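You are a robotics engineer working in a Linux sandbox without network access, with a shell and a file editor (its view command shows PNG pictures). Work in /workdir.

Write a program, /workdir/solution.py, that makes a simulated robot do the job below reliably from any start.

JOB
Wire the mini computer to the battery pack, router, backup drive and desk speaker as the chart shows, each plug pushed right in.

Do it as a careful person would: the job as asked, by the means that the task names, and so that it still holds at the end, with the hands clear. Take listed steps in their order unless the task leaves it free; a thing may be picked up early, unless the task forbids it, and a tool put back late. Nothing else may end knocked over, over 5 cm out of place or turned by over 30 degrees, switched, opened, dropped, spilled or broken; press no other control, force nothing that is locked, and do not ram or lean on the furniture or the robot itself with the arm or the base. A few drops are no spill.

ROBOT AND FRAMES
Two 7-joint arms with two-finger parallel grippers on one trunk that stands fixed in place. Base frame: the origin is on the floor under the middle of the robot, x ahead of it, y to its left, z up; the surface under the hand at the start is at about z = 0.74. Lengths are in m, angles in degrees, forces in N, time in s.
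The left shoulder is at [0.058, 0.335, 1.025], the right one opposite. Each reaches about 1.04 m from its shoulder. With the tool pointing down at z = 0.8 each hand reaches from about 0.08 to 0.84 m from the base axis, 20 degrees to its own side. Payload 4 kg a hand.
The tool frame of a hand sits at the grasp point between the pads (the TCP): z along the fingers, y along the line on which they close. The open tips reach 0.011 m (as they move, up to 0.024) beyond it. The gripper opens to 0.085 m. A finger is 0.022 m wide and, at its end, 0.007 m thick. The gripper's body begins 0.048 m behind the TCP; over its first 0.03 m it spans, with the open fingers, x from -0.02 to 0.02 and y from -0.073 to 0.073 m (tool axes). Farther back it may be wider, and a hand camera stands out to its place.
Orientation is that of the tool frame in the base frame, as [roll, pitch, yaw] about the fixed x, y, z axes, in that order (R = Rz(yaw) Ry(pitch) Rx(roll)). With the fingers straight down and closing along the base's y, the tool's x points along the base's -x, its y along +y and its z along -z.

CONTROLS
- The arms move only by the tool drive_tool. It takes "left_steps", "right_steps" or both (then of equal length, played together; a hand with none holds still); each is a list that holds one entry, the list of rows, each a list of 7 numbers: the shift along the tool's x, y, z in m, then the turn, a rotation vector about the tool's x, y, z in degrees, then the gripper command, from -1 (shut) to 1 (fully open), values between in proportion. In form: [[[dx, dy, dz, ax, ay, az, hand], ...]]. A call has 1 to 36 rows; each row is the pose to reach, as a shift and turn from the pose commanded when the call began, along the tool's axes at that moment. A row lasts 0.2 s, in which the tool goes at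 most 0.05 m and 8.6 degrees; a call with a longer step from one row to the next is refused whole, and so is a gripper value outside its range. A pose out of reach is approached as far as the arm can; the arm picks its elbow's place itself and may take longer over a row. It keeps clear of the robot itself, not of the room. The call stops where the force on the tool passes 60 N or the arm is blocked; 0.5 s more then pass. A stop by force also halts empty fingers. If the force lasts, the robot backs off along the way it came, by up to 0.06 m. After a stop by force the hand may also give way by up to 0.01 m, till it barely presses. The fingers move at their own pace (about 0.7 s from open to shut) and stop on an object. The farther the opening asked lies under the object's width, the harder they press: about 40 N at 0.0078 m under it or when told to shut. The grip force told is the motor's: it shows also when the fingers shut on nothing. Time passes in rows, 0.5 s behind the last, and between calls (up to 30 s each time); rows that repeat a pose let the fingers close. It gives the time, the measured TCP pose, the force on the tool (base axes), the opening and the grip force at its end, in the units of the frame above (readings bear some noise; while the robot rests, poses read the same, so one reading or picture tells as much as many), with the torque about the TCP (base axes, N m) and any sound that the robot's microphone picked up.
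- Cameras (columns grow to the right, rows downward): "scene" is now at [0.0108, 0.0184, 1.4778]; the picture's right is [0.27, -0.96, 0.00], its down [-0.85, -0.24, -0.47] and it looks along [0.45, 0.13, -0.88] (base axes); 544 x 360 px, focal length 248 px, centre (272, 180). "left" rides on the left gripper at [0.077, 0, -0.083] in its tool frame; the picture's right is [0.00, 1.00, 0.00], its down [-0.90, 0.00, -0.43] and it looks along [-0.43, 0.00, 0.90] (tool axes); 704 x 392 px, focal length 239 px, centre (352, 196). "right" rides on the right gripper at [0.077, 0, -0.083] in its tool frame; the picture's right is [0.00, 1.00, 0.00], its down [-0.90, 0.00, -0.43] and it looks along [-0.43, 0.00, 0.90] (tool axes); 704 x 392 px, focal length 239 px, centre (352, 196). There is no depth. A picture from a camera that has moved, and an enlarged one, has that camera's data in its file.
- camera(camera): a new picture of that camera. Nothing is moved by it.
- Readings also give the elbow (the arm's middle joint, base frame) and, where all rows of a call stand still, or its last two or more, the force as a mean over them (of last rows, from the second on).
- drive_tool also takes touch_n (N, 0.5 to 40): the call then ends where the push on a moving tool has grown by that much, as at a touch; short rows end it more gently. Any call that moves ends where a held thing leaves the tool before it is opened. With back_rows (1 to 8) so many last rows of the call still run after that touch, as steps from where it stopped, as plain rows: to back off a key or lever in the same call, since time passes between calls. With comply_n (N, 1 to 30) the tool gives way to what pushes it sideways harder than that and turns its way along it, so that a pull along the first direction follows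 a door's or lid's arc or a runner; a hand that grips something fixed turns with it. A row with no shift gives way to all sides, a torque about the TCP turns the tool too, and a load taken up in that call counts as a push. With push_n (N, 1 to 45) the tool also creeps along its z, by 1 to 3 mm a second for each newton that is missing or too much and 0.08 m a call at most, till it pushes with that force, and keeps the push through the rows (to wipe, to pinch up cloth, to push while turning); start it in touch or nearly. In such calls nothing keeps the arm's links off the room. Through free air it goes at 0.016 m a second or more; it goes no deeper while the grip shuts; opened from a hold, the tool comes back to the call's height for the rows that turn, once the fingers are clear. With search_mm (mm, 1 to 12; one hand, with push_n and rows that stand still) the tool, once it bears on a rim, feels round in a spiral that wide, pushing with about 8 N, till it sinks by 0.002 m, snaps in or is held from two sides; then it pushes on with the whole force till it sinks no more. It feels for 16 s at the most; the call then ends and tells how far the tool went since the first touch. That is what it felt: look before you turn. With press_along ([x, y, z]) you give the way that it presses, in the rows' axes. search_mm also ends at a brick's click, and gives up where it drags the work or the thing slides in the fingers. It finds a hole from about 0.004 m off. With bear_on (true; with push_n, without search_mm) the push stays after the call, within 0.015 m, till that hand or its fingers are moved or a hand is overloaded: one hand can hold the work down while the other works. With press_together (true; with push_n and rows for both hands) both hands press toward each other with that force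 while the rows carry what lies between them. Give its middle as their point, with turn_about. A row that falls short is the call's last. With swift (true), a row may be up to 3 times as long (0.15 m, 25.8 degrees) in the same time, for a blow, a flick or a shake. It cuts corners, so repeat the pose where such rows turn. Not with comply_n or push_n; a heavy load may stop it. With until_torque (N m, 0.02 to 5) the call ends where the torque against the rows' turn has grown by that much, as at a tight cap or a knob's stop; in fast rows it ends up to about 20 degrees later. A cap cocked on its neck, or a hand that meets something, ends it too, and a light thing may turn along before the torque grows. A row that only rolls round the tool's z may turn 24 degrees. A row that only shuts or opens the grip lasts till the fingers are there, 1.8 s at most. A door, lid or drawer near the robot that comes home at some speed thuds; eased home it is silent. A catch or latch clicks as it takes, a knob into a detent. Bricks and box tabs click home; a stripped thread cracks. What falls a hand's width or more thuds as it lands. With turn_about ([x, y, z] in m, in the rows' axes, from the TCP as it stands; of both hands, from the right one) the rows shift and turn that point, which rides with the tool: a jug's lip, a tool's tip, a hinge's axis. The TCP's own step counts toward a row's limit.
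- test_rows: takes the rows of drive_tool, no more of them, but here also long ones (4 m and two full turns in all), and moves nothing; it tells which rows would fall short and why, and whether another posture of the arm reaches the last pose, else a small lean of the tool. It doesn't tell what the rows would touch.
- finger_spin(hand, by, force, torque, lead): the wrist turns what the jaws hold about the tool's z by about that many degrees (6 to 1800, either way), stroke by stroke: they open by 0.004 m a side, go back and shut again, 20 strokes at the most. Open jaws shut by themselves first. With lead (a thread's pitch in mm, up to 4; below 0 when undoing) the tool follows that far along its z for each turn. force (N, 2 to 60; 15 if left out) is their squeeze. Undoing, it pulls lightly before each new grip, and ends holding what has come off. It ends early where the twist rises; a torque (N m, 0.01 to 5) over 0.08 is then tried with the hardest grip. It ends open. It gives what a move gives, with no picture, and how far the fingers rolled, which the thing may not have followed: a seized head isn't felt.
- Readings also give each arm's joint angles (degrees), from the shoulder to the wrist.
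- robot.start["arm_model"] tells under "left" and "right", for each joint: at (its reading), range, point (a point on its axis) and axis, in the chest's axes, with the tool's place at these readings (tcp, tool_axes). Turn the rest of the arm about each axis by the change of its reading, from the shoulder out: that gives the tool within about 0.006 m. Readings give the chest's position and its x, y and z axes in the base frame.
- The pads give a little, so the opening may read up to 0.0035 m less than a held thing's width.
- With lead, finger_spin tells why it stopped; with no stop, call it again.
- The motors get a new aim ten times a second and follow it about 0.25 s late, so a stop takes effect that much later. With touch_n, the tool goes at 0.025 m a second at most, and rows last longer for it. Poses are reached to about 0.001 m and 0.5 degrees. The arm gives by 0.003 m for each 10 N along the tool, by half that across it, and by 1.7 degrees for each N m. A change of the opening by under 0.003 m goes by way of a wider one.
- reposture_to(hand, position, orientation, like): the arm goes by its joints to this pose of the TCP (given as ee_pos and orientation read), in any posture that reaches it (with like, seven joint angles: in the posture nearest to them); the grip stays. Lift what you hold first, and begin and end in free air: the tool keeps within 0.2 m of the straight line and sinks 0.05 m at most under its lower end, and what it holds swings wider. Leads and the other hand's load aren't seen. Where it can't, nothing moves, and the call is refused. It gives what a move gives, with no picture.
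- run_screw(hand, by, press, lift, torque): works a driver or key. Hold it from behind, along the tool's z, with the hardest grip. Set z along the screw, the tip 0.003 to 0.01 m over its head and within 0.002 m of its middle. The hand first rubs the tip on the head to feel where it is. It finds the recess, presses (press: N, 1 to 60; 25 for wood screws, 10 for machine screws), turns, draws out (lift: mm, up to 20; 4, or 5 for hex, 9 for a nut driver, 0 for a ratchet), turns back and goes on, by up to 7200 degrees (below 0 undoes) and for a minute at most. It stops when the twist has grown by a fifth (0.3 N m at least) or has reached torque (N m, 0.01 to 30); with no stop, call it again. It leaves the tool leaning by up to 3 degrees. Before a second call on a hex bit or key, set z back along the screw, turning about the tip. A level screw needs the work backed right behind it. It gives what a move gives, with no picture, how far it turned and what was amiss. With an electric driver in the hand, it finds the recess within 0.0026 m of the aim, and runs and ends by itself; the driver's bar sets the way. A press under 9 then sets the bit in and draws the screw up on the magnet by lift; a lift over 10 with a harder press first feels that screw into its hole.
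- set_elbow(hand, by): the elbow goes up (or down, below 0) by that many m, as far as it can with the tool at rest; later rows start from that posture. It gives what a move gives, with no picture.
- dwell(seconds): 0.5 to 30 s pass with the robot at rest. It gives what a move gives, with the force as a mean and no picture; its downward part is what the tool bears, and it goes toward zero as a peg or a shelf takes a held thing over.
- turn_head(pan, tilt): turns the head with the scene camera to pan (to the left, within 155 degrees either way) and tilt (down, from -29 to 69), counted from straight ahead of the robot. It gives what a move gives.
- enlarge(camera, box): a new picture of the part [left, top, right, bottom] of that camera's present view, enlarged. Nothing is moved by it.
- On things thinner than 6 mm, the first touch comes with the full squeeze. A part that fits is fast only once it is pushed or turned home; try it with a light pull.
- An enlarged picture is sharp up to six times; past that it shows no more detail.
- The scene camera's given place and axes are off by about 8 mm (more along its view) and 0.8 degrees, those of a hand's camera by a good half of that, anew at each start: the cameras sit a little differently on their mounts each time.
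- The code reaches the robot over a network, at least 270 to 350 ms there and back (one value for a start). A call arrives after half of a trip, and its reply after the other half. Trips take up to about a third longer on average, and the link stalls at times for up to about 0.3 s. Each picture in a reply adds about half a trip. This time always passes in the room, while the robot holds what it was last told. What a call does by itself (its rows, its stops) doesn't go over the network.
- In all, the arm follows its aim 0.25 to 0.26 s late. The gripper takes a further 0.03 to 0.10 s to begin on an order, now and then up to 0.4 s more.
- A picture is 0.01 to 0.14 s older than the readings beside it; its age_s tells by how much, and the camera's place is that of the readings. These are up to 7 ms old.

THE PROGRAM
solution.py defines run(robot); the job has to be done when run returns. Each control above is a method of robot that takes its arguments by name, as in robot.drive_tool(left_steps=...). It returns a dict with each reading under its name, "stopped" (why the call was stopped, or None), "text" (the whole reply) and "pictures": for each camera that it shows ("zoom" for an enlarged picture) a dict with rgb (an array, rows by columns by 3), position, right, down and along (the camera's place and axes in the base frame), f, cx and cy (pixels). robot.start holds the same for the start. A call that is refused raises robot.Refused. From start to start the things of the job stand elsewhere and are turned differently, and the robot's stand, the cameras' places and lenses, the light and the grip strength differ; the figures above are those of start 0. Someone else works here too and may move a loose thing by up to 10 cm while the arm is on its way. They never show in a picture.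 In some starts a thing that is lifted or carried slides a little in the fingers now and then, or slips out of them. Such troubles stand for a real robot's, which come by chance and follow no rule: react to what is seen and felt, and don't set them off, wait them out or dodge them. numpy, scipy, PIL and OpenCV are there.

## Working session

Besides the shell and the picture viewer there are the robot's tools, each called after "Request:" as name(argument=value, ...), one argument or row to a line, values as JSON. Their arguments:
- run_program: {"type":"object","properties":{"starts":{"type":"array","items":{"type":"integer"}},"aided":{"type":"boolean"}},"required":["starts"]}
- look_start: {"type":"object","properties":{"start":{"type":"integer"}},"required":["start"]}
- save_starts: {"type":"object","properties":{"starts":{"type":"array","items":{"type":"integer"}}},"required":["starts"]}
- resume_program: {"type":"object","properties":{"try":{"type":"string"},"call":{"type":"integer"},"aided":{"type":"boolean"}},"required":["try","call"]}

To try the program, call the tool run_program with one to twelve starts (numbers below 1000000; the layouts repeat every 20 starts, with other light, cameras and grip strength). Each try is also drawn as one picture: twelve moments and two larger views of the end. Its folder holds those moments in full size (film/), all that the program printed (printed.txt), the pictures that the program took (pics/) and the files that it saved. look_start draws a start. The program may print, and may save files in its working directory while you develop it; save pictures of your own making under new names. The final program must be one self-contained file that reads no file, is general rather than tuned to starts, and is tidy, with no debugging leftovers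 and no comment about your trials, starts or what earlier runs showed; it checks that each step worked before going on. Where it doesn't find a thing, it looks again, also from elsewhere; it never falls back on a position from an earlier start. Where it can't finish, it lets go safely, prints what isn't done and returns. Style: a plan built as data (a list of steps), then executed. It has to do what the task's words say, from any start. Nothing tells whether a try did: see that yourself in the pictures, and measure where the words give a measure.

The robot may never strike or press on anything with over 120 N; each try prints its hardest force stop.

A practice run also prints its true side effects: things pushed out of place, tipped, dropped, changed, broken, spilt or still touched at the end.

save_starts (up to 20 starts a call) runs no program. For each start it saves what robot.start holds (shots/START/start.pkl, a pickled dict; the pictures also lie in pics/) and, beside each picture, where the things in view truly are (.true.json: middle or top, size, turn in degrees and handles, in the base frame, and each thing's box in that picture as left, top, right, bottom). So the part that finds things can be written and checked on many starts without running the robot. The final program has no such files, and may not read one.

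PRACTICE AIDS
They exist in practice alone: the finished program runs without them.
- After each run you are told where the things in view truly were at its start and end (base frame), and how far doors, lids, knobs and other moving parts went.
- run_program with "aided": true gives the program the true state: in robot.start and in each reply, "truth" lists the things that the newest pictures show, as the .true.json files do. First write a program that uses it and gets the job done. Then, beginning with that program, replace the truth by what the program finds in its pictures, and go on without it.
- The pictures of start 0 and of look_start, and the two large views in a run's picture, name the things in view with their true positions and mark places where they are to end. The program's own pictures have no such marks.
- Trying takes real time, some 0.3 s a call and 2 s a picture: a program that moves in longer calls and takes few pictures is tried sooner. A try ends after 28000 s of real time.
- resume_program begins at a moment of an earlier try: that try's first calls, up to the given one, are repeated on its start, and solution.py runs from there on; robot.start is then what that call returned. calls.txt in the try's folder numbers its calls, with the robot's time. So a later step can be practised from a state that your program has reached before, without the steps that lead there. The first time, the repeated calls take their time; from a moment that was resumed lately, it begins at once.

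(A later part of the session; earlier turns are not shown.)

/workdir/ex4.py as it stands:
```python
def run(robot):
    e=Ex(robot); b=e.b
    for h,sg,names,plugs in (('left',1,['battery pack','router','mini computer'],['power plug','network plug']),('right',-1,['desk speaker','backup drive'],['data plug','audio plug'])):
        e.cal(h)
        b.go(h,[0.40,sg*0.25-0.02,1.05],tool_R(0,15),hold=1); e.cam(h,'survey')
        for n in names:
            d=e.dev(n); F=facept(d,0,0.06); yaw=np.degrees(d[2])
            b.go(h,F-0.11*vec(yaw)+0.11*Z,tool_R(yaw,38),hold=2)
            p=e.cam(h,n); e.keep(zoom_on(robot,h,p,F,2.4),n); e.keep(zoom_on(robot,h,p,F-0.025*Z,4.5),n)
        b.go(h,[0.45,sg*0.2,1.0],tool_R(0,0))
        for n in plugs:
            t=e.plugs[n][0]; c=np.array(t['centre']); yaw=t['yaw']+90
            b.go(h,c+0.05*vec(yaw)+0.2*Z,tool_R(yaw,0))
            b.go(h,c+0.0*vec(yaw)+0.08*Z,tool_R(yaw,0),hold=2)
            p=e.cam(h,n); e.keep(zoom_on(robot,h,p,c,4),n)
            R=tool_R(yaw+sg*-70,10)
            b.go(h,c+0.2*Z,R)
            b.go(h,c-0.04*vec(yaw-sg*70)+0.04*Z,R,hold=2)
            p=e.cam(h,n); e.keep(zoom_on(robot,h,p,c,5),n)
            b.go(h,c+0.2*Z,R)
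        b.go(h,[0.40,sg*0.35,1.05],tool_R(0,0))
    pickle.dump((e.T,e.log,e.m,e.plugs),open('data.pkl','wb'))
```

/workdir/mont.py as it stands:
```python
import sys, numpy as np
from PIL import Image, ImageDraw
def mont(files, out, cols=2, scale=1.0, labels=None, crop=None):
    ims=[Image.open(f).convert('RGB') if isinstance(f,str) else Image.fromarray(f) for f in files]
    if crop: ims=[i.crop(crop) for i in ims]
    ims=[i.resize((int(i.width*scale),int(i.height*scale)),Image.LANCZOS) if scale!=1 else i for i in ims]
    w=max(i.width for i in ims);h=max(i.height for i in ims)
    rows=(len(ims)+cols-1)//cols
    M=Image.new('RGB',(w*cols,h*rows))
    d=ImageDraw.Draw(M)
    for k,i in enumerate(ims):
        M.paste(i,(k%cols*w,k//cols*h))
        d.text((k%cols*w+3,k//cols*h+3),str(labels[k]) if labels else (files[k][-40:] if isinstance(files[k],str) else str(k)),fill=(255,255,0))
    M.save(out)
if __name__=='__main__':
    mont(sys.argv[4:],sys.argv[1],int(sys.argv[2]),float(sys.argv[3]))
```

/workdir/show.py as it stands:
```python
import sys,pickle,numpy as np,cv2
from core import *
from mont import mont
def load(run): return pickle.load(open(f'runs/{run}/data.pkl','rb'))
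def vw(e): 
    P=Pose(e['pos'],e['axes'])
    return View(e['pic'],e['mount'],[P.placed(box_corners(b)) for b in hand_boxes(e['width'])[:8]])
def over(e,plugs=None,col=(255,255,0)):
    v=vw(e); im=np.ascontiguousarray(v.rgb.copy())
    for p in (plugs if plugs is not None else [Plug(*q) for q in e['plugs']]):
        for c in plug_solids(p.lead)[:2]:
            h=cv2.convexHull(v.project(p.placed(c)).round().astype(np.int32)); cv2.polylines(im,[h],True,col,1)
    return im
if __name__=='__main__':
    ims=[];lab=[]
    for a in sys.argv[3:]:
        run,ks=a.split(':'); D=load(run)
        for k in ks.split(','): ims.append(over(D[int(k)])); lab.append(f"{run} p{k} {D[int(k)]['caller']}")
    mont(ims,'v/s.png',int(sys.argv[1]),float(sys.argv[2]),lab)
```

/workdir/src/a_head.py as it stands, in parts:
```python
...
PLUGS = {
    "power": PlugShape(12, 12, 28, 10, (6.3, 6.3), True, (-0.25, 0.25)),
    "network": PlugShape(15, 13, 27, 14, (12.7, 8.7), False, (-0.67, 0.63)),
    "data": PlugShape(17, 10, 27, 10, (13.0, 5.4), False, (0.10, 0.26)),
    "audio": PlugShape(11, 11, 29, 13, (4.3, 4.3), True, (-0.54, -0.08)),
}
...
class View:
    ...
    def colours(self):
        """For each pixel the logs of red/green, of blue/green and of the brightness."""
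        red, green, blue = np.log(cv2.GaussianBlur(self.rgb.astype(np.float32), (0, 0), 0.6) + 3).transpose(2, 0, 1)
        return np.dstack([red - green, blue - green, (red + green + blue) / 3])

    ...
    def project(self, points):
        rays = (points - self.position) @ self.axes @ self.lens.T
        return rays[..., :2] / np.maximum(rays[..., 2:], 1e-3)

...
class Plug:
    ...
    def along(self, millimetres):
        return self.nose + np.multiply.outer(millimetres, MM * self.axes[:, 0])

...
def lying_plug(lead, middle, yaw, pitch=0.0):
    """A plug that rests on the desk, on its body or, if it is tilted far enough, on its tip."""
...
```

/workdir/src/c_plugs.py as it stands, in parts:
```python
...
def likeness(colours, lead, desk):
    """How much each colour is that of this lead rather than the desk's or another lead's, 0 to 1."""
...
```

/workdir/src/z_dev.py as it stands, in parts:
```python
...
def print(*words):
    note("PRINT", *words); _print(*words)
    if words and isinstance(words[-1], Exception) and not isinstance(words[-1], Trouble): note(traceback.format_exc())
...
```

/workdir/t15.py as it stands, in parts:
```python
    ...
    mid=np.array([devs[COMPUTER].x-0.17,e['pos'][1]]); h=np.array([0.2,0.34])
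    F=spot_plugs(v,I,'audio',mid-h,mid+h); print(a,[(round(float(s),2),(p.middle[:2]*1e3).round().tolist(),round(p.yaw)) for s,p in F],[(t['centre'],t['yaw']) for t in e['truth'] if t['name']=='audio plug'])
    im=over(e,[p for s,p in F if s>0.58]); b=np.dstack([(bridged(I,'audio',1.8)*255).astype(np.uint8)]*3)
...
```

View /workdir/v/s1.png

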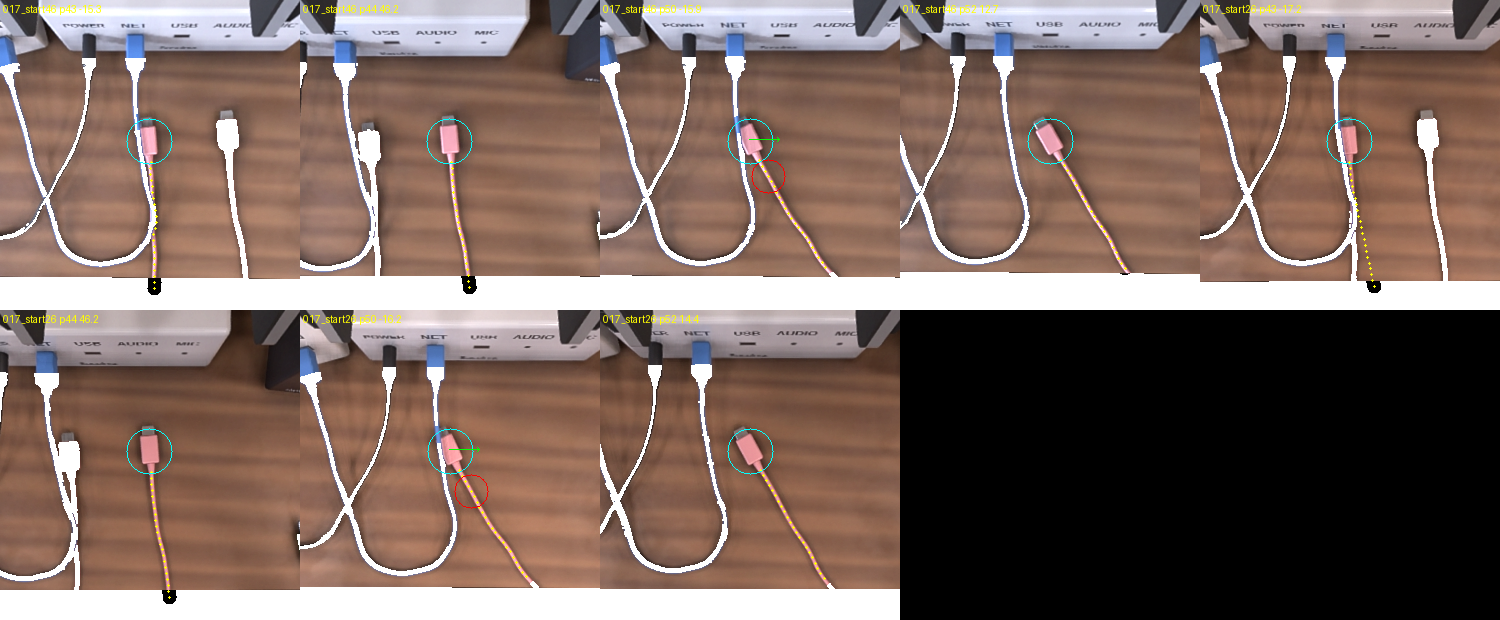

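View /workdir/v/s.png

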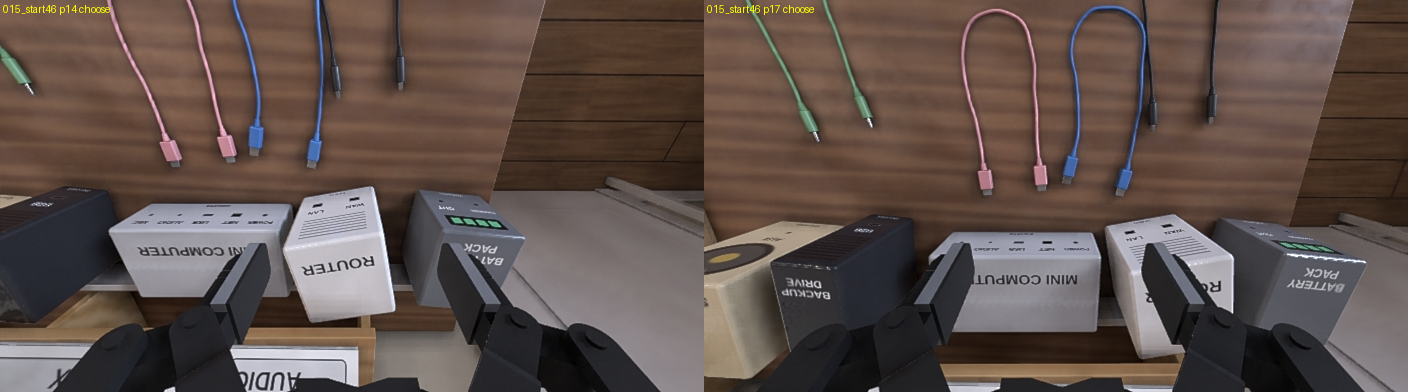

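```bash
cd /workdir && cat > t18.py <<'EOF'
from show import *
import glob,re,pickle
# cache of overview pictures (first per lead) with truth
out=[]
for f in sorted(glob.glob('runs/01[3-7]*/data.pkl')):
    run=f.split('/')[1]
    for k,e in enumerate(load(run)[:100]):
        n=[x for x in e['notes'] if x.startswith('spotted')]
        if e['caller'] in('choose','pair_up') and n:
            lead=n[0].split()[1]
            c=[(float(a),np.array([float(x),float(y)])/1e3) for a,x,y in re.findall(r'\((0\.\d+|1\.0), \(\[\s*(-?\d+)\.,\s*(-?\d+)\.\]',n[0])]
            T=[t for t in e['truth'] if t['name']==lead+' plug' and t['centre'][2]<0.76]
            good=[max([s for s,p in c if np.linalg.norm(p-t['centre'][:2])<0.012],default=0) for t in T]
            bad=max([s for s,p in c if all(np.linalg.norm(p-t['centre'][:2])>0.012 for t in T)],default=0)
            out.append((run,k,lead,good,bad))
            if lead=='power': pickle.dump(e,open(f'/tmp/ov_{run}_{k}.pkl','wb'))
for l in PLUGS:
    g=np.array(sum([o[3] for o in out if o[2]==l],[])); b=np.array([o[4] for o in out if o[2]==l])
    print(l,len(g),'true',np.percentile(g,[0,2,10,25,50]).round(2),'false',np.percentile(b,[50,90,98,100]).round(2))
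print([(o[0],o[1],o[2],o[3]) for o in out if o[3] and min(o[3])<0.72])
EOF
python3 t18.py
```

```text
power 123 true [0.47 0.47 0.64 0.84 0.88] false [0.45 0.55 0.6  0.61]
network 138 true [0.81 0.86 0.89 0.94 0.96] false [0.36 0.49 0.54 0.61]
data 123 true [0.87 0.88 0.95 0.97 0.98] false [0.51 0.58 0.61 0.61]
audio 119 true [0.   0.   0.68 0.95 0.98] false [0.63 0.81 0.82 0.82]
[('013_start0', 54, 'audio', [0, 0.98]), ('013_start0', 60, 'audio', [0.68]), ('013_start0', 63, 'audio', [0.68]), ('013_start0', 66, 'audio', [0.68]), ('013_start0', 69, 'audio', [0.7]), ('013_start0', 72, 'audio', [0.68]), ('013_start0', 75, 'audio', [0.69]), ('013_start0', 78, 'audio', [0.68]), ('013_start0', 81, 'audio', [0.68]), ('013_start0', 91, 'audio', [0.68]), ('013_start0', 95, 'audio', [0.68]), ('013_start0', 99, 'audio', [0.68]), ('013_start10', 64, 'audio', [0, 0.97]), ('014_start20', 59, 'audio', [0, 0.97]), ('014_start20', 60, 'audio', [0, 0.97]), ('014_start20', 67, 'audio', [0.7]), ('015_start46', 14, 'power', [0.57, 0.51]), ('015_start46', 15, 'power', [0.47, 0.47]), ('015_start46', 16, 'power', [0.49, 0.64]), ('015_start46', 17, 'power', [0.56, 0.53]), ('015_start46', 21, 'power', [0.62, 0.53]), ('015_start46', 22, 'power', [0.47, 0.51]), ('015_start46', 23, 'power', [0.48, 0.65]), ('016_start46', 14, 'power', [0.66, 0.76])]
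```

```bash
cd /workdir && cat > t19.py <<'EOF'
from show import *
import glob
ims=[];lab=[]
for f in sorted(glob.glob('/tmp/ov_*.pkl')):
    e=pickle.load(open(f,'rb')); k=int(f.split('_')[-1][:-4])
    if k!=14: continue
    v=vw(e); T=[t for t in e['truth'] if t['name']=='power plug']
    vals=[]
    for t in T:
        p=lying_plug('power',np.array(t['centre']),t['yaw']+90)
        px=v.project(p.along(np.arange(-24,-3,2.))).round().astype(int)
        c=(v.colours[px[:,1],px[:,0]]-e['desk']); vals.append(np.median(c,0))
    like=likeness(np.array(vals)+e['desk'],'power',e['desk'])
    print(f[8:-4],np.round(vals,2).tolist(),like.round(2),e['desk'].round(2))
    if 'start46' in f and '017' not in f:
        c=v.project(np.mean([t['centre'] for t in T],0)).astype(int); sl=np.s_[max(c[1]-60,0):c[1]+40,c[0]-70:c[0]+70]
        ims+=[v.rgb[sl].copy(),np.repeat((255*likeness(v.colours,'power',e['desk'])[sl])[...,None],3,2).astype(np.uint8)]; lab+=[f[8:-4]]*2
ims=[cv2.resize(i,(420,300),interpolation=cv2.INTER_NEAREST) for i in ims]
mont(ims,'v/s.png',4,0.9,lab)
for r,k in(('014_start20',59),('014_start20',67)): print([n[:200] for n in load(r)[k]['notes'] if n.startswith('spot')],[t['centre'] for t in load(r)[k]['truth'] if t['name']=='audio plug'])
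EOF
python3 t19.py
```

```text
013_start0_14 [[-0.25999999046325684, 0.25999999046325684, -0.3199999928474426], [-0.2800000011920929, 0.23999999463558197, -0.3499999940395355]] [1. 1.] [ 0.41 -0.26  4.05]
013_start10_14 [[-0.25, 0.23999999463558197, -0.5600000023841858], [-0.25, 0.25, -0.6499999761581421]] [1. 1.] [ 0.37 -0.24  4.31]
013_start13_14 [[-0.25, 0.25999999046325684, -0.5899999737739563], [-0.25, 0.25999999046325684, -0.6100000143051147]] [1. 1.] [ 0.35 -0.2   4.32]
013_start17_14 [[-0.25, 0.25, -0.5299999713897705], [-0.27000001072883606, 0.27000001072883606, -0.5699999928474426]] [1. 1.] [ 0.35 -0.2   4.37]
013_start19_14 [[-0.25, 0.25, -0.5699999928474426], [-0.25, 0.25999999046325684, -0.4699999988079071]] [1. 1.] [ 0.38 -0.25  4.28]
013_start5_14 [[-0.27000001072883606, 0.25, -0.28999999165534973], [-0.27000001072883606, 0.25999999046325684, -0.5099999904632568]] [1. 1.] [ 0.29 -0.12  4.29]
014_start20_14 [[-0.27000001072883606, 0.25999999046325684, -0.3199999928474426], [-0.27000001072883606, 0.25999999046325684, -0.33000001311302185]] [1. 1.] [ 0.36 -0.26  4.15]
014_start21_14 [[-0.25, 0.25999999046325684, -0.4099999964237213], [-0.27000001072883606, 0.27000001072883606, -0.5199999809265137]] [1. 1.] [ 0.31 -0.22  4.18]
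014_start22_14 [[-0.27000001072883606, 0.25, -0.4000000059604645], [-0.25999999046325684, 0.27000001072883606, -0.3499999940395355]] [1. 1.] [ 0.34 -0.24  4.35]
014_start23_14 [[-0.25, 0.25999999046325684, -0.47999998927116394], [-0.25, 0.23999999463558197, -0.5899999737739563]] [1. 1.] [ 0.39 -0.22  4.47]
014_start24_14 [[-0.25, 0.25999999046325684, -0.6800000071525574], [-0.27000001072883606, 0.2800000011920929, -0.5799999833106995]] [1. 1.] [ 0.3 -0.2  4.2]
014_start26_14 [[-0.25999999046325684, 0.25, -0.3799999952316284], [-0.2800000011920929, 0.25, -0.3199999928474426]] [1. 1.] [ 0.35 -0.23  4.16]
014_start27_14 [[-0.25999999046325684, 0.23999999463558197, -0.44999998807907104], [-0.25, 0.23999999463558197, -0.44999998807907104]] [1. 1.] [ 0.35 -0.24  4.26]
014_start28_14 [[-0.2800000011920929, 0.25999999046325684, -0.18000000715255737], [-0.2800000011920929, 0.25999999046325684, -0.12999999523162842]] [0.93 0.73] [ 0.32 -0.22  4.16]
014_start29_14 [[-0.25999999046325684, 0.23000000417232513, -0.3700000047683716], [-0.25999999046325684, 0.23999999463558197, -0.33000001311302185]] [1. 1.] [ 0.29 -0.2   4.48]
014_start30_14 [[-0.27000001072883606, 0.2800000011920929, -0.4699999988079071], [-0.25999999046325684, 0.25, -0.5199999809265137]] [1. 1.] [ 0.34 -0.2   4.34]
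015_start25_14 [[-0.25999999046325684, 0.25999999046325684, -0.4099999964237213], [-0.27000001072883606, 0.25999999046325684, -0.5600000023841858]] [1. 1.] [ 0.33 -0.28  4.46]
015_start31_14 [[-0.25, 0.23000000417232513, -0.5099999904632568], [-0.25999999046325684, 0.25999999046325684, -0.5899999737739563]] [1. 1.] [ 0.28 -0.21  4.4 ]
015_start32_14 [[-0.27000001072883606, 0.25999999046325684, -0.5099999904632568], [-0.25999999046325684, 0.2800000011920929, -0.5699999928474426]] [1. 1.] [ 0.28 -0.19  4.12]
015_start33_14 [[-0.25999999046325684, 0.27000001072883606, -0.2199999988079071], [-0.27000001072883606, 0.2800000011920929, -0.30000001192092896]] [1. 1.] [ 0.32 -0.21  4.07]
015_start34_14 [[-0.2800000011920929, 0.2800000011920929, -0.38999998569488525], [-0.25999999046325684, 0.28999999165534973, -0.5400000214576721]] [1. 1.] [ 0.29 -0.21  4.24]
015_start35_14 [[-0.25999999046325684, 0.23999999463558197, -0.5099999904632568], [-0.23999999463558197, 0.25999999046325684, -0.5299999713897705]] [1. 1.] [ 0.37 -0.27  4.09]
015_start36_14 [[-0.2800000011920929, 0.25999999046325684, -0.1899999976158142], [-0.2800000011920929, 0.25999999046325684, -0.4000000059604645]] [0.96 1.  ] [ 0.36 -0.27  3.96]
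015_start37_14 [[-0.25, 0.25999999046325684, -0.6299999952316284], [-0.23999999463558197, 0.25999999046325684, -0.7099999785423279]] [1. 1.] [ 0.33 -0.22  4.23]
015_start38_14 [[-0.25, 0.23999999463558197, -0.27000001072883606], [-0.25999999046325684, 0.25999999046325684, -0.25999999046325684]] [1. 1.] [ 0.35 -0.26  4.11]
015_start39_14 [[-0.25, 0.28999999165534973, -0.5400000214576721], [-0.25999999046325684, 0.25999999046325684, -0.49000000953674316]] [1. 1.] [ 0.34 -0.24  4.11]
015_start46_14 [[-0.25, 0.23999999463558197, -0.41999998688697815], [-0.30000001192092896, 0.28999999165534973, -0.27000001072883606]] [1. 1.] [ 0.28 -0.18  4.39]
015_start48_14 [[-0.25999999046325684, 0.23999999463558197, -0.33000001311302185], [-0.25, 0.25, -0.3199999928474426]] [1. 1.] [ 0.34 -0.24  4.16]
016_start26_14 [[-0.25999999046325684, 0.27000001072883606, -0.3400000035762787], [-0.27000001072883606, 0.27000001072883606, -0.28999999165534973]] [1. 1.] [ 0.35 -0.23  4.16]
016_start46_14 [[-0.2199999988079071, 0.20000000298023224, -0.5], [-0.25, 0.23999999463558197, -0.44999998807907104]] [1. 1.] [ 0.28 -0.18  4.42]
016_start66_14 [[-0.27000001072883606, 0.27000001072883606, -0.4399999976158142], [-0.28999999165534973, 0.27000001072883606, -0.3799999952316284]] [1. 1.] [ 0.26 -0.19  4.13]
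016_start86_14 [[-0.27000001072883606, 0.25999999046325684, -0.3400000035762787], [-0.27000001072883606, 0.25999999046325684, -0.33000001311302185]] [1. 1.] [ 0.31 -0.28  4.25]
017_start26_14 [[-0.25999999046325684, 0.25, -0.3799999952316284], [-0.25999999046325684, 0.25999999046325684, -0.33000001311302185]] [1. 1.] [ 0.35 -0.23  4.16]
017_start46_14 [[-0.20999999344348907, 0.20000000298023224, -0.550000011920929], [-0.23000000417232513, 0.23999999463558197, -0.44999998807907104]] [1. 1.] [ 0.28 -0.17  4.42]
017_start52_14 [[-0.25999999046325684, 0.25, -0.4399999976158142], [-0.25999999046325684, 0.23999999463558197, -0.38999998569488525]] [1. 1.] [ 0.33 -0.25  4.4 ]
017_start86_14 [[-0.27000001072883606, 0.23999999463558197, -0.3400000035762787], [-0.27000001072883606, 0.25999999046325684, -0.4300000071525574]] [1. 1.] [ 0.31 -0.28  4.25]
['spotted audio [(0.97, ([ 478., -263.]), -11), (0.48, ([ 326., -243.]), 176), (0.48, ([ 408., -164.]), -6), (0.47, ([ 424., -250.]), 165), (0.44, ([ 380., -250.]), 179), (0.44, ([ 325., -145.]), 168)]'] [[0.495, -0.184, 0.745], [0.48, -0.263, 0.745]]
['spotted audio [(0.7, ([ 496., -186.]), 32), (0.68, ([ 559., -387.]), 3), (0.63, ([ 481., -195.]), 31), (0.5, ([ 349., -324.]), 110), (0.44, ([ 381., -377.]), 174), (0.41, ([ 371., -374.]), -64)]'] [[0.497, -0.184, 0.746], [0.569, -0.366, 0.78]]
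```

View /workdir/v/s.png

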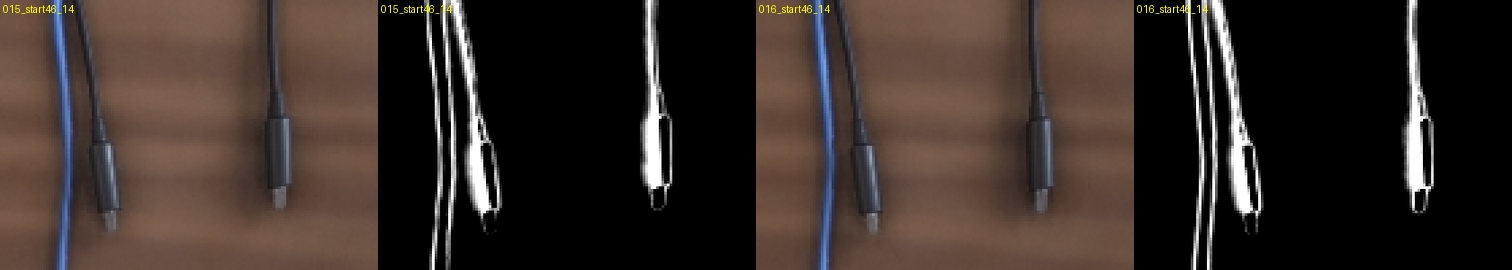

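```bash
cd /workdir && ls && cat build.sh && wc -l src/*.py && cat src/a_head.py src/b_devices.py
```

```text
ba.py
brief.py
build.sh
col.py
core.py
down.py
ex1.py
ex2.py
ex3.py
ex4.py
ex5.py
exlib.py
kin.py
lib0.py
m1.py
mont.py
pics
rect.py
runs
shots
show.py
solution.py
src
src_v1b
src_v2a
start0
t1.py
t10.py
t11.py
t12.py
t13.py
t14.py
t15.py
t16.py
t17.py
t18.py
t19.py
t2.py
t3.py
t4.py
t5.py
t6.py
t7.pkl
t7.py
t8.py
t9.py
t_dev.py
t_dims.py
v
v1_core.py
#!/bin/bash
cd /workdir; cat src/a_head.py src/b_devices.py src/c_plugs.py src/d_arm.py src/e_job.py > core.py; cat core.py src/z_dev.py > solution.py; python3 -c "import solution"
  250 src/a_head.py
  175 src/b_devices.py
  276 src/c_plugs.py
  182 src/d_arm.py
  497 src/e_job.py
  100 src/z_dev.py
 1480 total
"""Wire the mini computer to the battery pack, router, backup drive and desk speaker.

The hand cameras find the devices by their printed fronts and calibrate themselves on the
computer's row of sockets. Each plug is then found by colour and shape, gripped from above,
lined up with its socket, pushed in until it snaps, and checked in a picture.
Lengths are in m (those of prints and plugs are written in mm), angles in degrees, forces in N.
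"""
from contextlib import suppress
from dataclasses import dataclass, replace
from functools import cached_property, lru_cache
from itertools import product

import cv2
import numpy as np
from scipy import ndimage
from scipy.optimize import least_squares, minimize
from scipy.spatial.transform import Rotation

MM = 0.001
UP = np.array([0.0, 0.0, 1.0])
DESK_Z = 0.74
SOCKET_HEIGHT = 0.040
DEVICE_DEPTH = 0.12
COMPUTER = "mini computer"

# The wiring chart: each lead with the two sockets that it joins.
CHART = {
    "power": (("battery pack", "OUT"), (COMPUTER, "POWER")),
    "network": (("router", "LAN"), (COMPUTER, "NET")),
    "data": (("backup drive", "USB"), (COMPUTER, "USB")),
    "audio": (("desk speaker", "AUX"), (COMPUTER, "AUDIO")),
}


@dataclass(frozen=True)
class PlugShape:
    """A plug's measures in mm, and its log colour (red/green, blue/green) against the desk's."""
    width: float
    height: float
    body: float
    tip: float
    hole: tuple
    round: bool
    colour: tuple
    sleeve: float = 10.0


PLUGS = {
    "power": PlugShape(12, 12, 28, 10, (6.3, 6.3), True, (-0.25, 0.25)),
    "network": PlugShape(15, 13, 27, 14, (12.7, 8.7), False, (-0.67, 0.63)),
    "data": PlugShape(17, 10, 27, 10, (13.0, 5.4), False, (0.10, 0.26)),
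    "audio": PlugShape(11, 11, 29, 13, (4.3, 4.3), True, (-0.54, -0.08)),
}


@dataclass(frozen=True)
class Front:
    """A device's front in mm, u to the right of its middle and z over the desk; greys 0 to 1."""
    width: float
    height: float
    grey: float
    ink: float
    sockets: dict       # label: (u, lead, width of the label)
    brand: tuple        # text, width
    bars: tuple = ()    # u from, u to, z from, z to, grey
    discs: tuple = ()   # z, radius, grey


FRONTS = {
    COMPUTER: Front(220, 78, 0.62, 0.15,
                    {"POWER": (-80, "power", 32.6), "NET": (-40, "network", 20.6), "USB": (0, "data", 21),
                     "AUDIO": (40, "audio", 32.4), "MIC": (80, "audio", 18.4)}, ("Basulma", 36)),
    "battery pack": Front(100, 115, 0.33, 0.65, {"CHARGE": (-25, "power", 32.8), "OUT": (25, "power", 21.6)},
                          ("Voltwren", 35),
                          bars=((-35, 35, 79, 102.5, 0.1),
                                *((u, u + 11.3, 84.5, 97, 0.5) for u in (-29, -13.4, 2.1, 17.7)))),
    "router": Front(110, 130, 0.7, 0.15, {"WAN": (-26, "network", 24), "LAN": (26, "network", 21.4)},
                    ("Ionbury", 24), bars=tuple((-38.5, 38.5, z - 1, z + 1, 0.38) for z in range(80, 117, 6))),
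    "backup drive": Front(65, 140, 0.17, 0.65, {"USB": (0, "data", 21.4)}, ("Skerrytek", 31),
                          bars=tuple((-22.6, 22.6, z - 1, z + 1, 0.09) for z in range(80, 129, 6))),
    "desk speaker": Front(100, 150, 0.6, 0.17, {"AUX": (0, "audio", 21.4)}, ("Sennoway", 34),
                          discs=((106.3, 35.2, 0.2), (106.3, 29, 0.29), (106.3, 10, 0.55))),
}


# ---------------------------------------------------------------- geometry

def ahead(yaw):
    """The level unit vector with this heading."""
    return np.array([np.cos(np.radians(yaw)), np.sin(np.radians(yaw)), 0.0])


def turn(axes, *angles):
    return Rotation.from_euler(axes, angles if len(angles) > 1 else angles[0], degrees=True).as_matrix()


def wrap(angle):
    return (angle + 180.0) % 360.0 - 180.0


def tool_axes(yaw, lean):
    """Fingers down and leaning toward the heading yaw, with the camera behind them."""
    return turn("yz", -lean, yaw) @ np.diag([-1.0, 1.0, -1.0])


@dataclass(frozen=True)
class Device:
    """A device's place: the middle of its front's foot, and the heading into its sockets."""
    name: str
    x: float
    y: float
    yaw: float

    def point(self, u, z=SOCKET_HEIGHT):
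        """Points of the front, u to the right and z up."""
        return (np.array([self.x, self.y, DESK_Z]) + np.multiply.outer(u, ahead(self.yaw - 90))
                + np.multiply.outer(z, UP))

    def socket(self, label):
        return self.point(FRONTS[self.name].sockets[label][0] * MM)

    @property
    def corners(self):
        front = FRONTS[self.name]
        us, zs = np.array([-0.5, 0.5, -0.5, 0.5]) * front.width, np.array([0, 0, 1, 1]) * front.height
        face = self.point(us * MM, zs * MM)
        return np.vstack([face, face + DEVICE_DEPTH * ahead(self.yaw)])

    def moved(self, right=0.0, back=0.0, turned=0.0):
        x, y, _ = self.point(right) + back * ahead(self.yaw)
        return Device(self.name, x, y, self.yaw + turned)

    def distance(self, points):
        """How far the points lie outside the device's box."""
        front = FRONTS[self.name]
        half = np.array([DEVICE_DEPTH, front.width * MM, front.height * MM]) / 2
        middle = self.point(0.0, half[2]) + half[0] * ahead(self.yaw)
        beyond = np.abs((points - middle) @ turn("z", self.yaw)) - half
        return np.linalg.norm(np.maximum(beyond, 0), axis=-1) + np.minimum(beyond.max(-1), 0)


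class View:
    """A picture and its camera, corrected by the mount's error (shift and turn in camera axes)."""

    def __init__(self, picture, mount, fingers=()):
        self.picture, self.fingers = picture, fingers
        u, _, vt = np.linalg.svd(np.array([picture["right"], picture["down"], picture["along"]]).T)
        self.axes = u @ vt @ Rotation.from_rotvec(mount[3:]).as_matrix()
        self.position = picture["position"] + u @ vt @ mount[:3]
        self.lens = np.array([[picture["f"], 0, picture["cx"] - 0.5],
                              [0, picture["f"], picture["cy"] - 0.5], [0, 0, 1]])
        self.rgb = picture["rgb"]

    @cached_property
    def grey(self):
        return self.rgb.astype(np.float32).mean(2)

    @cached_property
    def colours(self):
        """For each pixel the logs of red/green, of blue/green and of the brightness."""
        red, green, blue = np.log(cv2.GaussianBlur(self.rgb.astype(np.float32), (0, 0), 0.6) + 3).transpose(2, 0, 1)
        return np.dstack([red - green, blue - green, (red + green + blue) / 3])

    def covered(self, solids, margin=0.0):
        """The mask of the pixels that convex solids, each given by its corners, cover."""
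        mask = np.zeros(self.rgb.shape[:2], np.uint8)
        for corners in solids:
            hull = cv2.convexHull(np.clip(self.project(corners), -2e4, 2e4).round().astype(np.int32))
            cv2.fillConvexPoly(mask, hull, 1)
            thickness = 2 * margin / max(self.pixel_size(corners.mean(0)), 2e-5)
            cv2.polylines(mask, [hull], True, 1, int(thickness) + 1)
        return mask > 0

    def project(self, points):
        rays = (points - self.position) @ self.axes @ self.lens.T
        return rays[..., :2] / np.maximum(rays[..., 2:], 1e-3)

    def on_level(self, pixel, z):
        """Where the ray of a pixel meets the level z."""
        ray = self.axes @ np.linalg.solve(self.lens, [*pixel, 1.0])
        return self.position + ray * (z - self.position[2]) / ray[2]

    def pixel_size(self, point):
        return (point - self.position) @ self.axes[:, 2] / self.lens[0, 0]

    def shows(self, points, margin=2):
        pixels = self.project(points)
        return ((pixels > margin) & (pixels < np.array(self.rgb.shape[1::-1]) - 1 - margin)).all(-1)

    def flatten(self, image, corner, column, row, shape, outside=None):
        """Resample the image on a plane in the room, given by its first pixel and its two steps."""
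        mapping = self.lens @ self.axes.T @ np.array([column, row, corner - self.position]).T
        border = {"borderMode": cv2.BORDER_REPLICATE} if outside is None else {"borderValue": outside}
        return cv2.warpPerspective(image, mapping, (int(shape[1]), int(shape[0])),
                                   flags=cv2.INTER_LINEAR | cv2.WARP_INVERSE_MAP, **border)


@dataclass(frozen=True, eq=False)
class Plug:
    """A plug's place: the middle of its body's front end, and its axes (x toward the tip, z up)."""
    lead: str
    nose: np.ndarray
    axes: np.ndarray

    @property
    def shape(self):
        return PLUGS[self.lead]

    @property
    def yaw(self):
        return float(np.degrees(np.arctan2(self.axes[1, 0], self.axes[0, 0])))

    @property
    def pitch(self):
        return float(np.degrees(np.arcsin(self.axes[2, 0])))

    @property
    def middle(self):
        return self.along(-self.shape.body / 2)

    @property
    def tip(self):
        return self.along(self.shape.tip)

    def along(self, millimetres):
        return self.nose + np.multiply.outer(millimetres, MM * self.axes[:, 0])

    def placed(self, points):
        return self.nose + points @ self.axes.T

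    def carried(self, position, axes):
        """This plug, given in a frame, as seen from outside that frame."""
        return Plug(self.lead, position + axes @ self.nose, axes @ self.axes)

    def seen_from(self, position, axes):
        return Plug(self.lead, axes.T @ (self.nose - position), axes.T @ self.axes)


def lying_plug(lead, middle, yaw, pitch=0.0):
    """A plug that rests on the desk, on its body or, if it is tilted far enough, on its tip."""
    shape, axes = PLUGS[lead], turn("yz", -pitch, yaw)
    underside = np.array([[shape.body + 2 * shape.tip, 0, 1 - shape.hole[1]],
                          [shape.body, 0, -shape.height], [-shape.body, 0, -shape.height]]) * MM / 2
    middle = np.array([middle[0], middle[1], DESK_Z - (underside @ axes[2]).min()])
    return Plug(lead, middle + shape.body * MM / 2 * axes[:, 0], axes)


def seated_plug(device, label):
    return Plug(FRONTS[device.name].sockets[label][1], device.socket(label), turn("z", device.yaw))


# ---------------------------------------------------------------- seeing the devices

DRAWN_PER_MM = 10
WHOLE_FRONT = (8, 150)      # heights in mm of the part of a front that is matched
ABOVE_PLUGS = (50, 95)


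def draw_text(canvas, columns, rows, text, ink):
    sheet = np.zeros((160, 110 * len(text)), np.uint8)
    cv2.putText(sheet, text, (20, 110), cv2.FONT_HERSHEY_SIMPLEX, 3, 255, 11 if text.isupper() else 7)
    x, y, w, h = cv2.boundingRect(sheet[:116])
    patch = canvas[rows, columns]
    cover = cv2.resize(sheet[y:y + h, x:x + w], patch.shape[::-1], interpolation=cv2.INTER_AREA) / 255
    patch += (ink - patch) * cover


@lru_cache
def drawn_front(name):
    """A grey drawing of what is printed on a device's front."""
    front = FRONTS[name]
    canvas = np.full((round(front.height * DRAWN_PER_MM), round(front.width * DRAWN_PER_MM)), front.grey, np.float32)
    us = (np.arange(canvas.shape[1]) + 0.5) / DRAWN_PER_MM - front.width / 2
    zs = front.height - (np.arange(canvas.shape[0]) + 0.5) / DRAWN_PER_MM

    def span(values, middle, size):
        inside = np.flatnonzero(np.abs(values - middle) < size / 2)
        return slice(inside[0], inside[-1] + 1)

    def disc(u, z, radius, grey):
        canvas[np.hypot(us - u, (zs - z)[:, None]) < radius] = grey

    for u0, u1, z0, z1, grey in front.bars:
        canvas[span(zs, (z0 + z1) / 2, z1 - z0), span(us, (u0 + u1) / 2, u1 - u0)] = grey
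    for z, radius, grey in front.discs:
        disc(0, z, radius, grey)
    text, width = front.brand
    draw_text(canvas, span(us, 0, width), span(zs, 13.7, 6), text, (2 * front.ink + front.grey) / 3)
    for label, (u, lead, width) in front.sockets.items():
        draw_text(canvas, span(us, u, width), span(zs, 60, min(7.5, 1.1 * width / len(label))), label, front.ink)
        wide, high = PLUGS[lead].hole
        for rim, grey in ((1.6, 0.48), (0.0, 0.07)):
            if PLUGS[lead].round:
                disc(u, SOCKET_HEIGHT / MM, (wide + rim) / 2, grey)
            else:
                canvas[span(zs, SOCKET_HEIGHT / MM, high + rim), span(us, u, wide + rim)] = grey
    return canvas


def contrast(grey, blur, surround):
    """Local contrast, free of the light's level and of soft shadows."""
    mean = cv2.GaussianBlur(grey, (0, 0), surround)
    return np.tanh(2.5 * (cv2.GaussianBlur(grey, (0, 0), blur) - mean) / (mean + 8))


class Pattern:
    """A part of a drawn front (u from, u to, z from, z to, in mm) to be matched at one scale."""

    def __init__(self, name, step, part, surround=4.0):
        front = FRONTS[name]
        left, right, low, high = part
        self.step, self.left, self.high, self.surround = step, left + step / 2, high - step / 2, surround
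        self.shape = round((high - low) / step), round((right - left) / step)
        self.margin = int(2 * surround)
        scale = step * DRAWN_PER_MM
        x0 = (self.left + front.width / 2) * DRAWN_PER_MM - 0.5 - self.margin * scale
        y0 = (front.height - self.high) * DRAWN_PER_MM - 0.5 - self.margin * scale
        drawing = cv2.warpAffine(cv2.GaussianBlur(255 * drawn_front(name), (0, 0), scale / 2),
                                 np.array([[scale, 0, x0], [0, scale, y0]]),
                                 (self.shape[1] + 2 * self.margin, self.shape[0] + 2 * self.margin),
                                 flags=cv2.INTER_LINEAR | cv2.WARP_INVERSE_MAP, borderMode=cv2.BORDER_REPLICATE)
        self.image = self.inner(contrast(drawing, 0.8, surround))

    def inner(self, image):
        return image[self.margin:-self.margin, self.margin:-self.margin]

    def scores(self, view, device, sideways=0, upward=0):
        """The match for each shift in the front's plane, up to so many steps either way."""
        more_u, more_z = self.margin + sideways, self.margin + upward
        corner = device.point((self.left - more_u * self.step) * MM, (self.high + more_z * self.step) * MM)
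        flat = view.flatten(view.grey, corner, self.step * MM * ahead(device.yaw - 90), -self.step * MM * UP,
                            (self.shape[0] + 2 * more_z, self.shape[1] + 2 * more_u))
        seen = self.inner(contrast(flat, 0.7, self.surround))
        products = cv2.matchTemplate(seen, self.image, cv2.TM_CCORR)
        power = cv2.matchTemplate(seen ** 2, np.ones_like(self.image), cv2.TM_CCORR)
        own = float((self.image ** 2).sum())
        return products / np.sqrt(own * (power + 0.05 * own))


@lru_cache
def front_pattern(name, step, band):
    front = FRONTS[name]
    return Pattern(name, step, (6 - front.width / 2, front.width / 2 - 6, band[0], min(band[1], front.height - 7)))


def search_device(view, guess, sideways, depth, turns, step=2.0, band=WHOLE_FRONT):
    """The best match of a front within these distances and turns of a guess, and its score."""
    pattern = front_pattern(guess.name, step, band)
    reach = int(sideways / MM / step)
    best = (-1.0, guess)
    for turned in turns:
        for back in np.arange(-depth, depth + MM, 1.5 * step * MM):
            trial = guess.moved(turned=turned).moved(back=back)
            scores = pattern.scores(view, trial, reach)[0]
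            if scores.max() > best[0]:
                best = (float(scores.max()), trial.moved(right=(scores.argmax() - reach) * step * MM))
    return best


def spot_devices(views, depth, turned):
    """The devices that these pictures show: the computer, and the others within this depth of its front."""
    def best(guess, *search):
        return max((search_device(view, guess, *search) for view in views), key=lambda found: found[0])

    found = [best(Device(COMPUTER, 0.6, 0.0, 0.0), 0.3, 0.1 + depth, range(-turned, turned + 1, 3))]
    computer = found[0][1]
    found += [best(replace(computer, name=name, yaw=0.0), 0.55, depth, range(-turned - 16, turned + 17, 5))
              for name in FRONTS if name != COMPUTER]
    return {device.name: device for score, device in found if score > 0.55}


def refine_device(view, device, step, band=WHOLE_FRONT):
    """Move and turn a device that is nearly right until its front matches best."""
    pattern = front_pattern(device.name, step, band)

    def placed(change):
        return device.moved(change[0] * MM, change[1] * MM, change[2])

    best = minimize(lambda change: -pattern.scores(view, placed(change))[0, 0], np.zeros(3), method="Nelder-Mead",
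                    options={"initial_simplex": np.vstack([np.zeros(3), np.diag([step, step, 2 * step])]),
                             "xatol": 0.03, "fatol": 1e-4})
    return -best.fun, placed(best.x)


@lru_cache
def socket_pattern(name, label):
    u, lead, _ = FRONTS[name].sockets[label]
    wide, high = np.array(PLUGS[lead].hole) / 2 + 1.8
    z = SOCKET_HEIGHT / MM
    return Pattern(name, 0.2, (u - wide, u + wide, z - high, z + high), surround=6.0)


def find_socket(view, device, label, within=0.004):
    """The pixel of a socket's middle, or None where it doesn't show near its expected place."""
    pattern = socket_pattern(device.name, label)
    reach = int(within / MM / pattern.step)
    scores = pattern.scores(view, device, reach, reach)
    row, column = np.unravel_index(scores.argmax(), scores.shape)
    if scores[row, column] < 0.6 or not (0 < row < 2 * reach and 0 < column < 2 * reach):
        return None

    def peak(before, at, after):
        return (before - after) / (2 * (before - 2 * at + after))

    right = column - reach + peak(*scores[row, column - 1:column + 2])
    down = row - reach + peak(*scores[row - 1:row + 2, column])
    place = device.socket(label) + pattern.step * MM * (right * ahead(device.yaw - 90) - down * UP)
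    return view.project(place) if view.shows(place, 10) else None


def solve_mount(sightings, computer):
    """The camera's mount error and the computer's place, from sightings (picture, label, pixel)."""
    def placed(x):
        return replace(computer, x=x[6], y=x[7], yaw=x[8])

    def misses(x):
        device, views = placed(x), {}
        pixels = [views.setdefault(id(picture), View(picture, x[:6])).project(device.socket(label)) - pixel
                  for picture, label, pixel in sightings]
        return np.concatenate([*pixels, x[:3] / 0.05, x[3:6] / 0.05])

    fit = least_squares(misses, [0] * 6 + [computer.x, computer.y, computer.yaw], loss="soft_l1", f_scale=0.3,
                        x_scale=[MM] * 8 + [0.1])
    return fit.x[:6], placed(fit.x), float(np.median(np.abs(fit.fun[:-6])))
```

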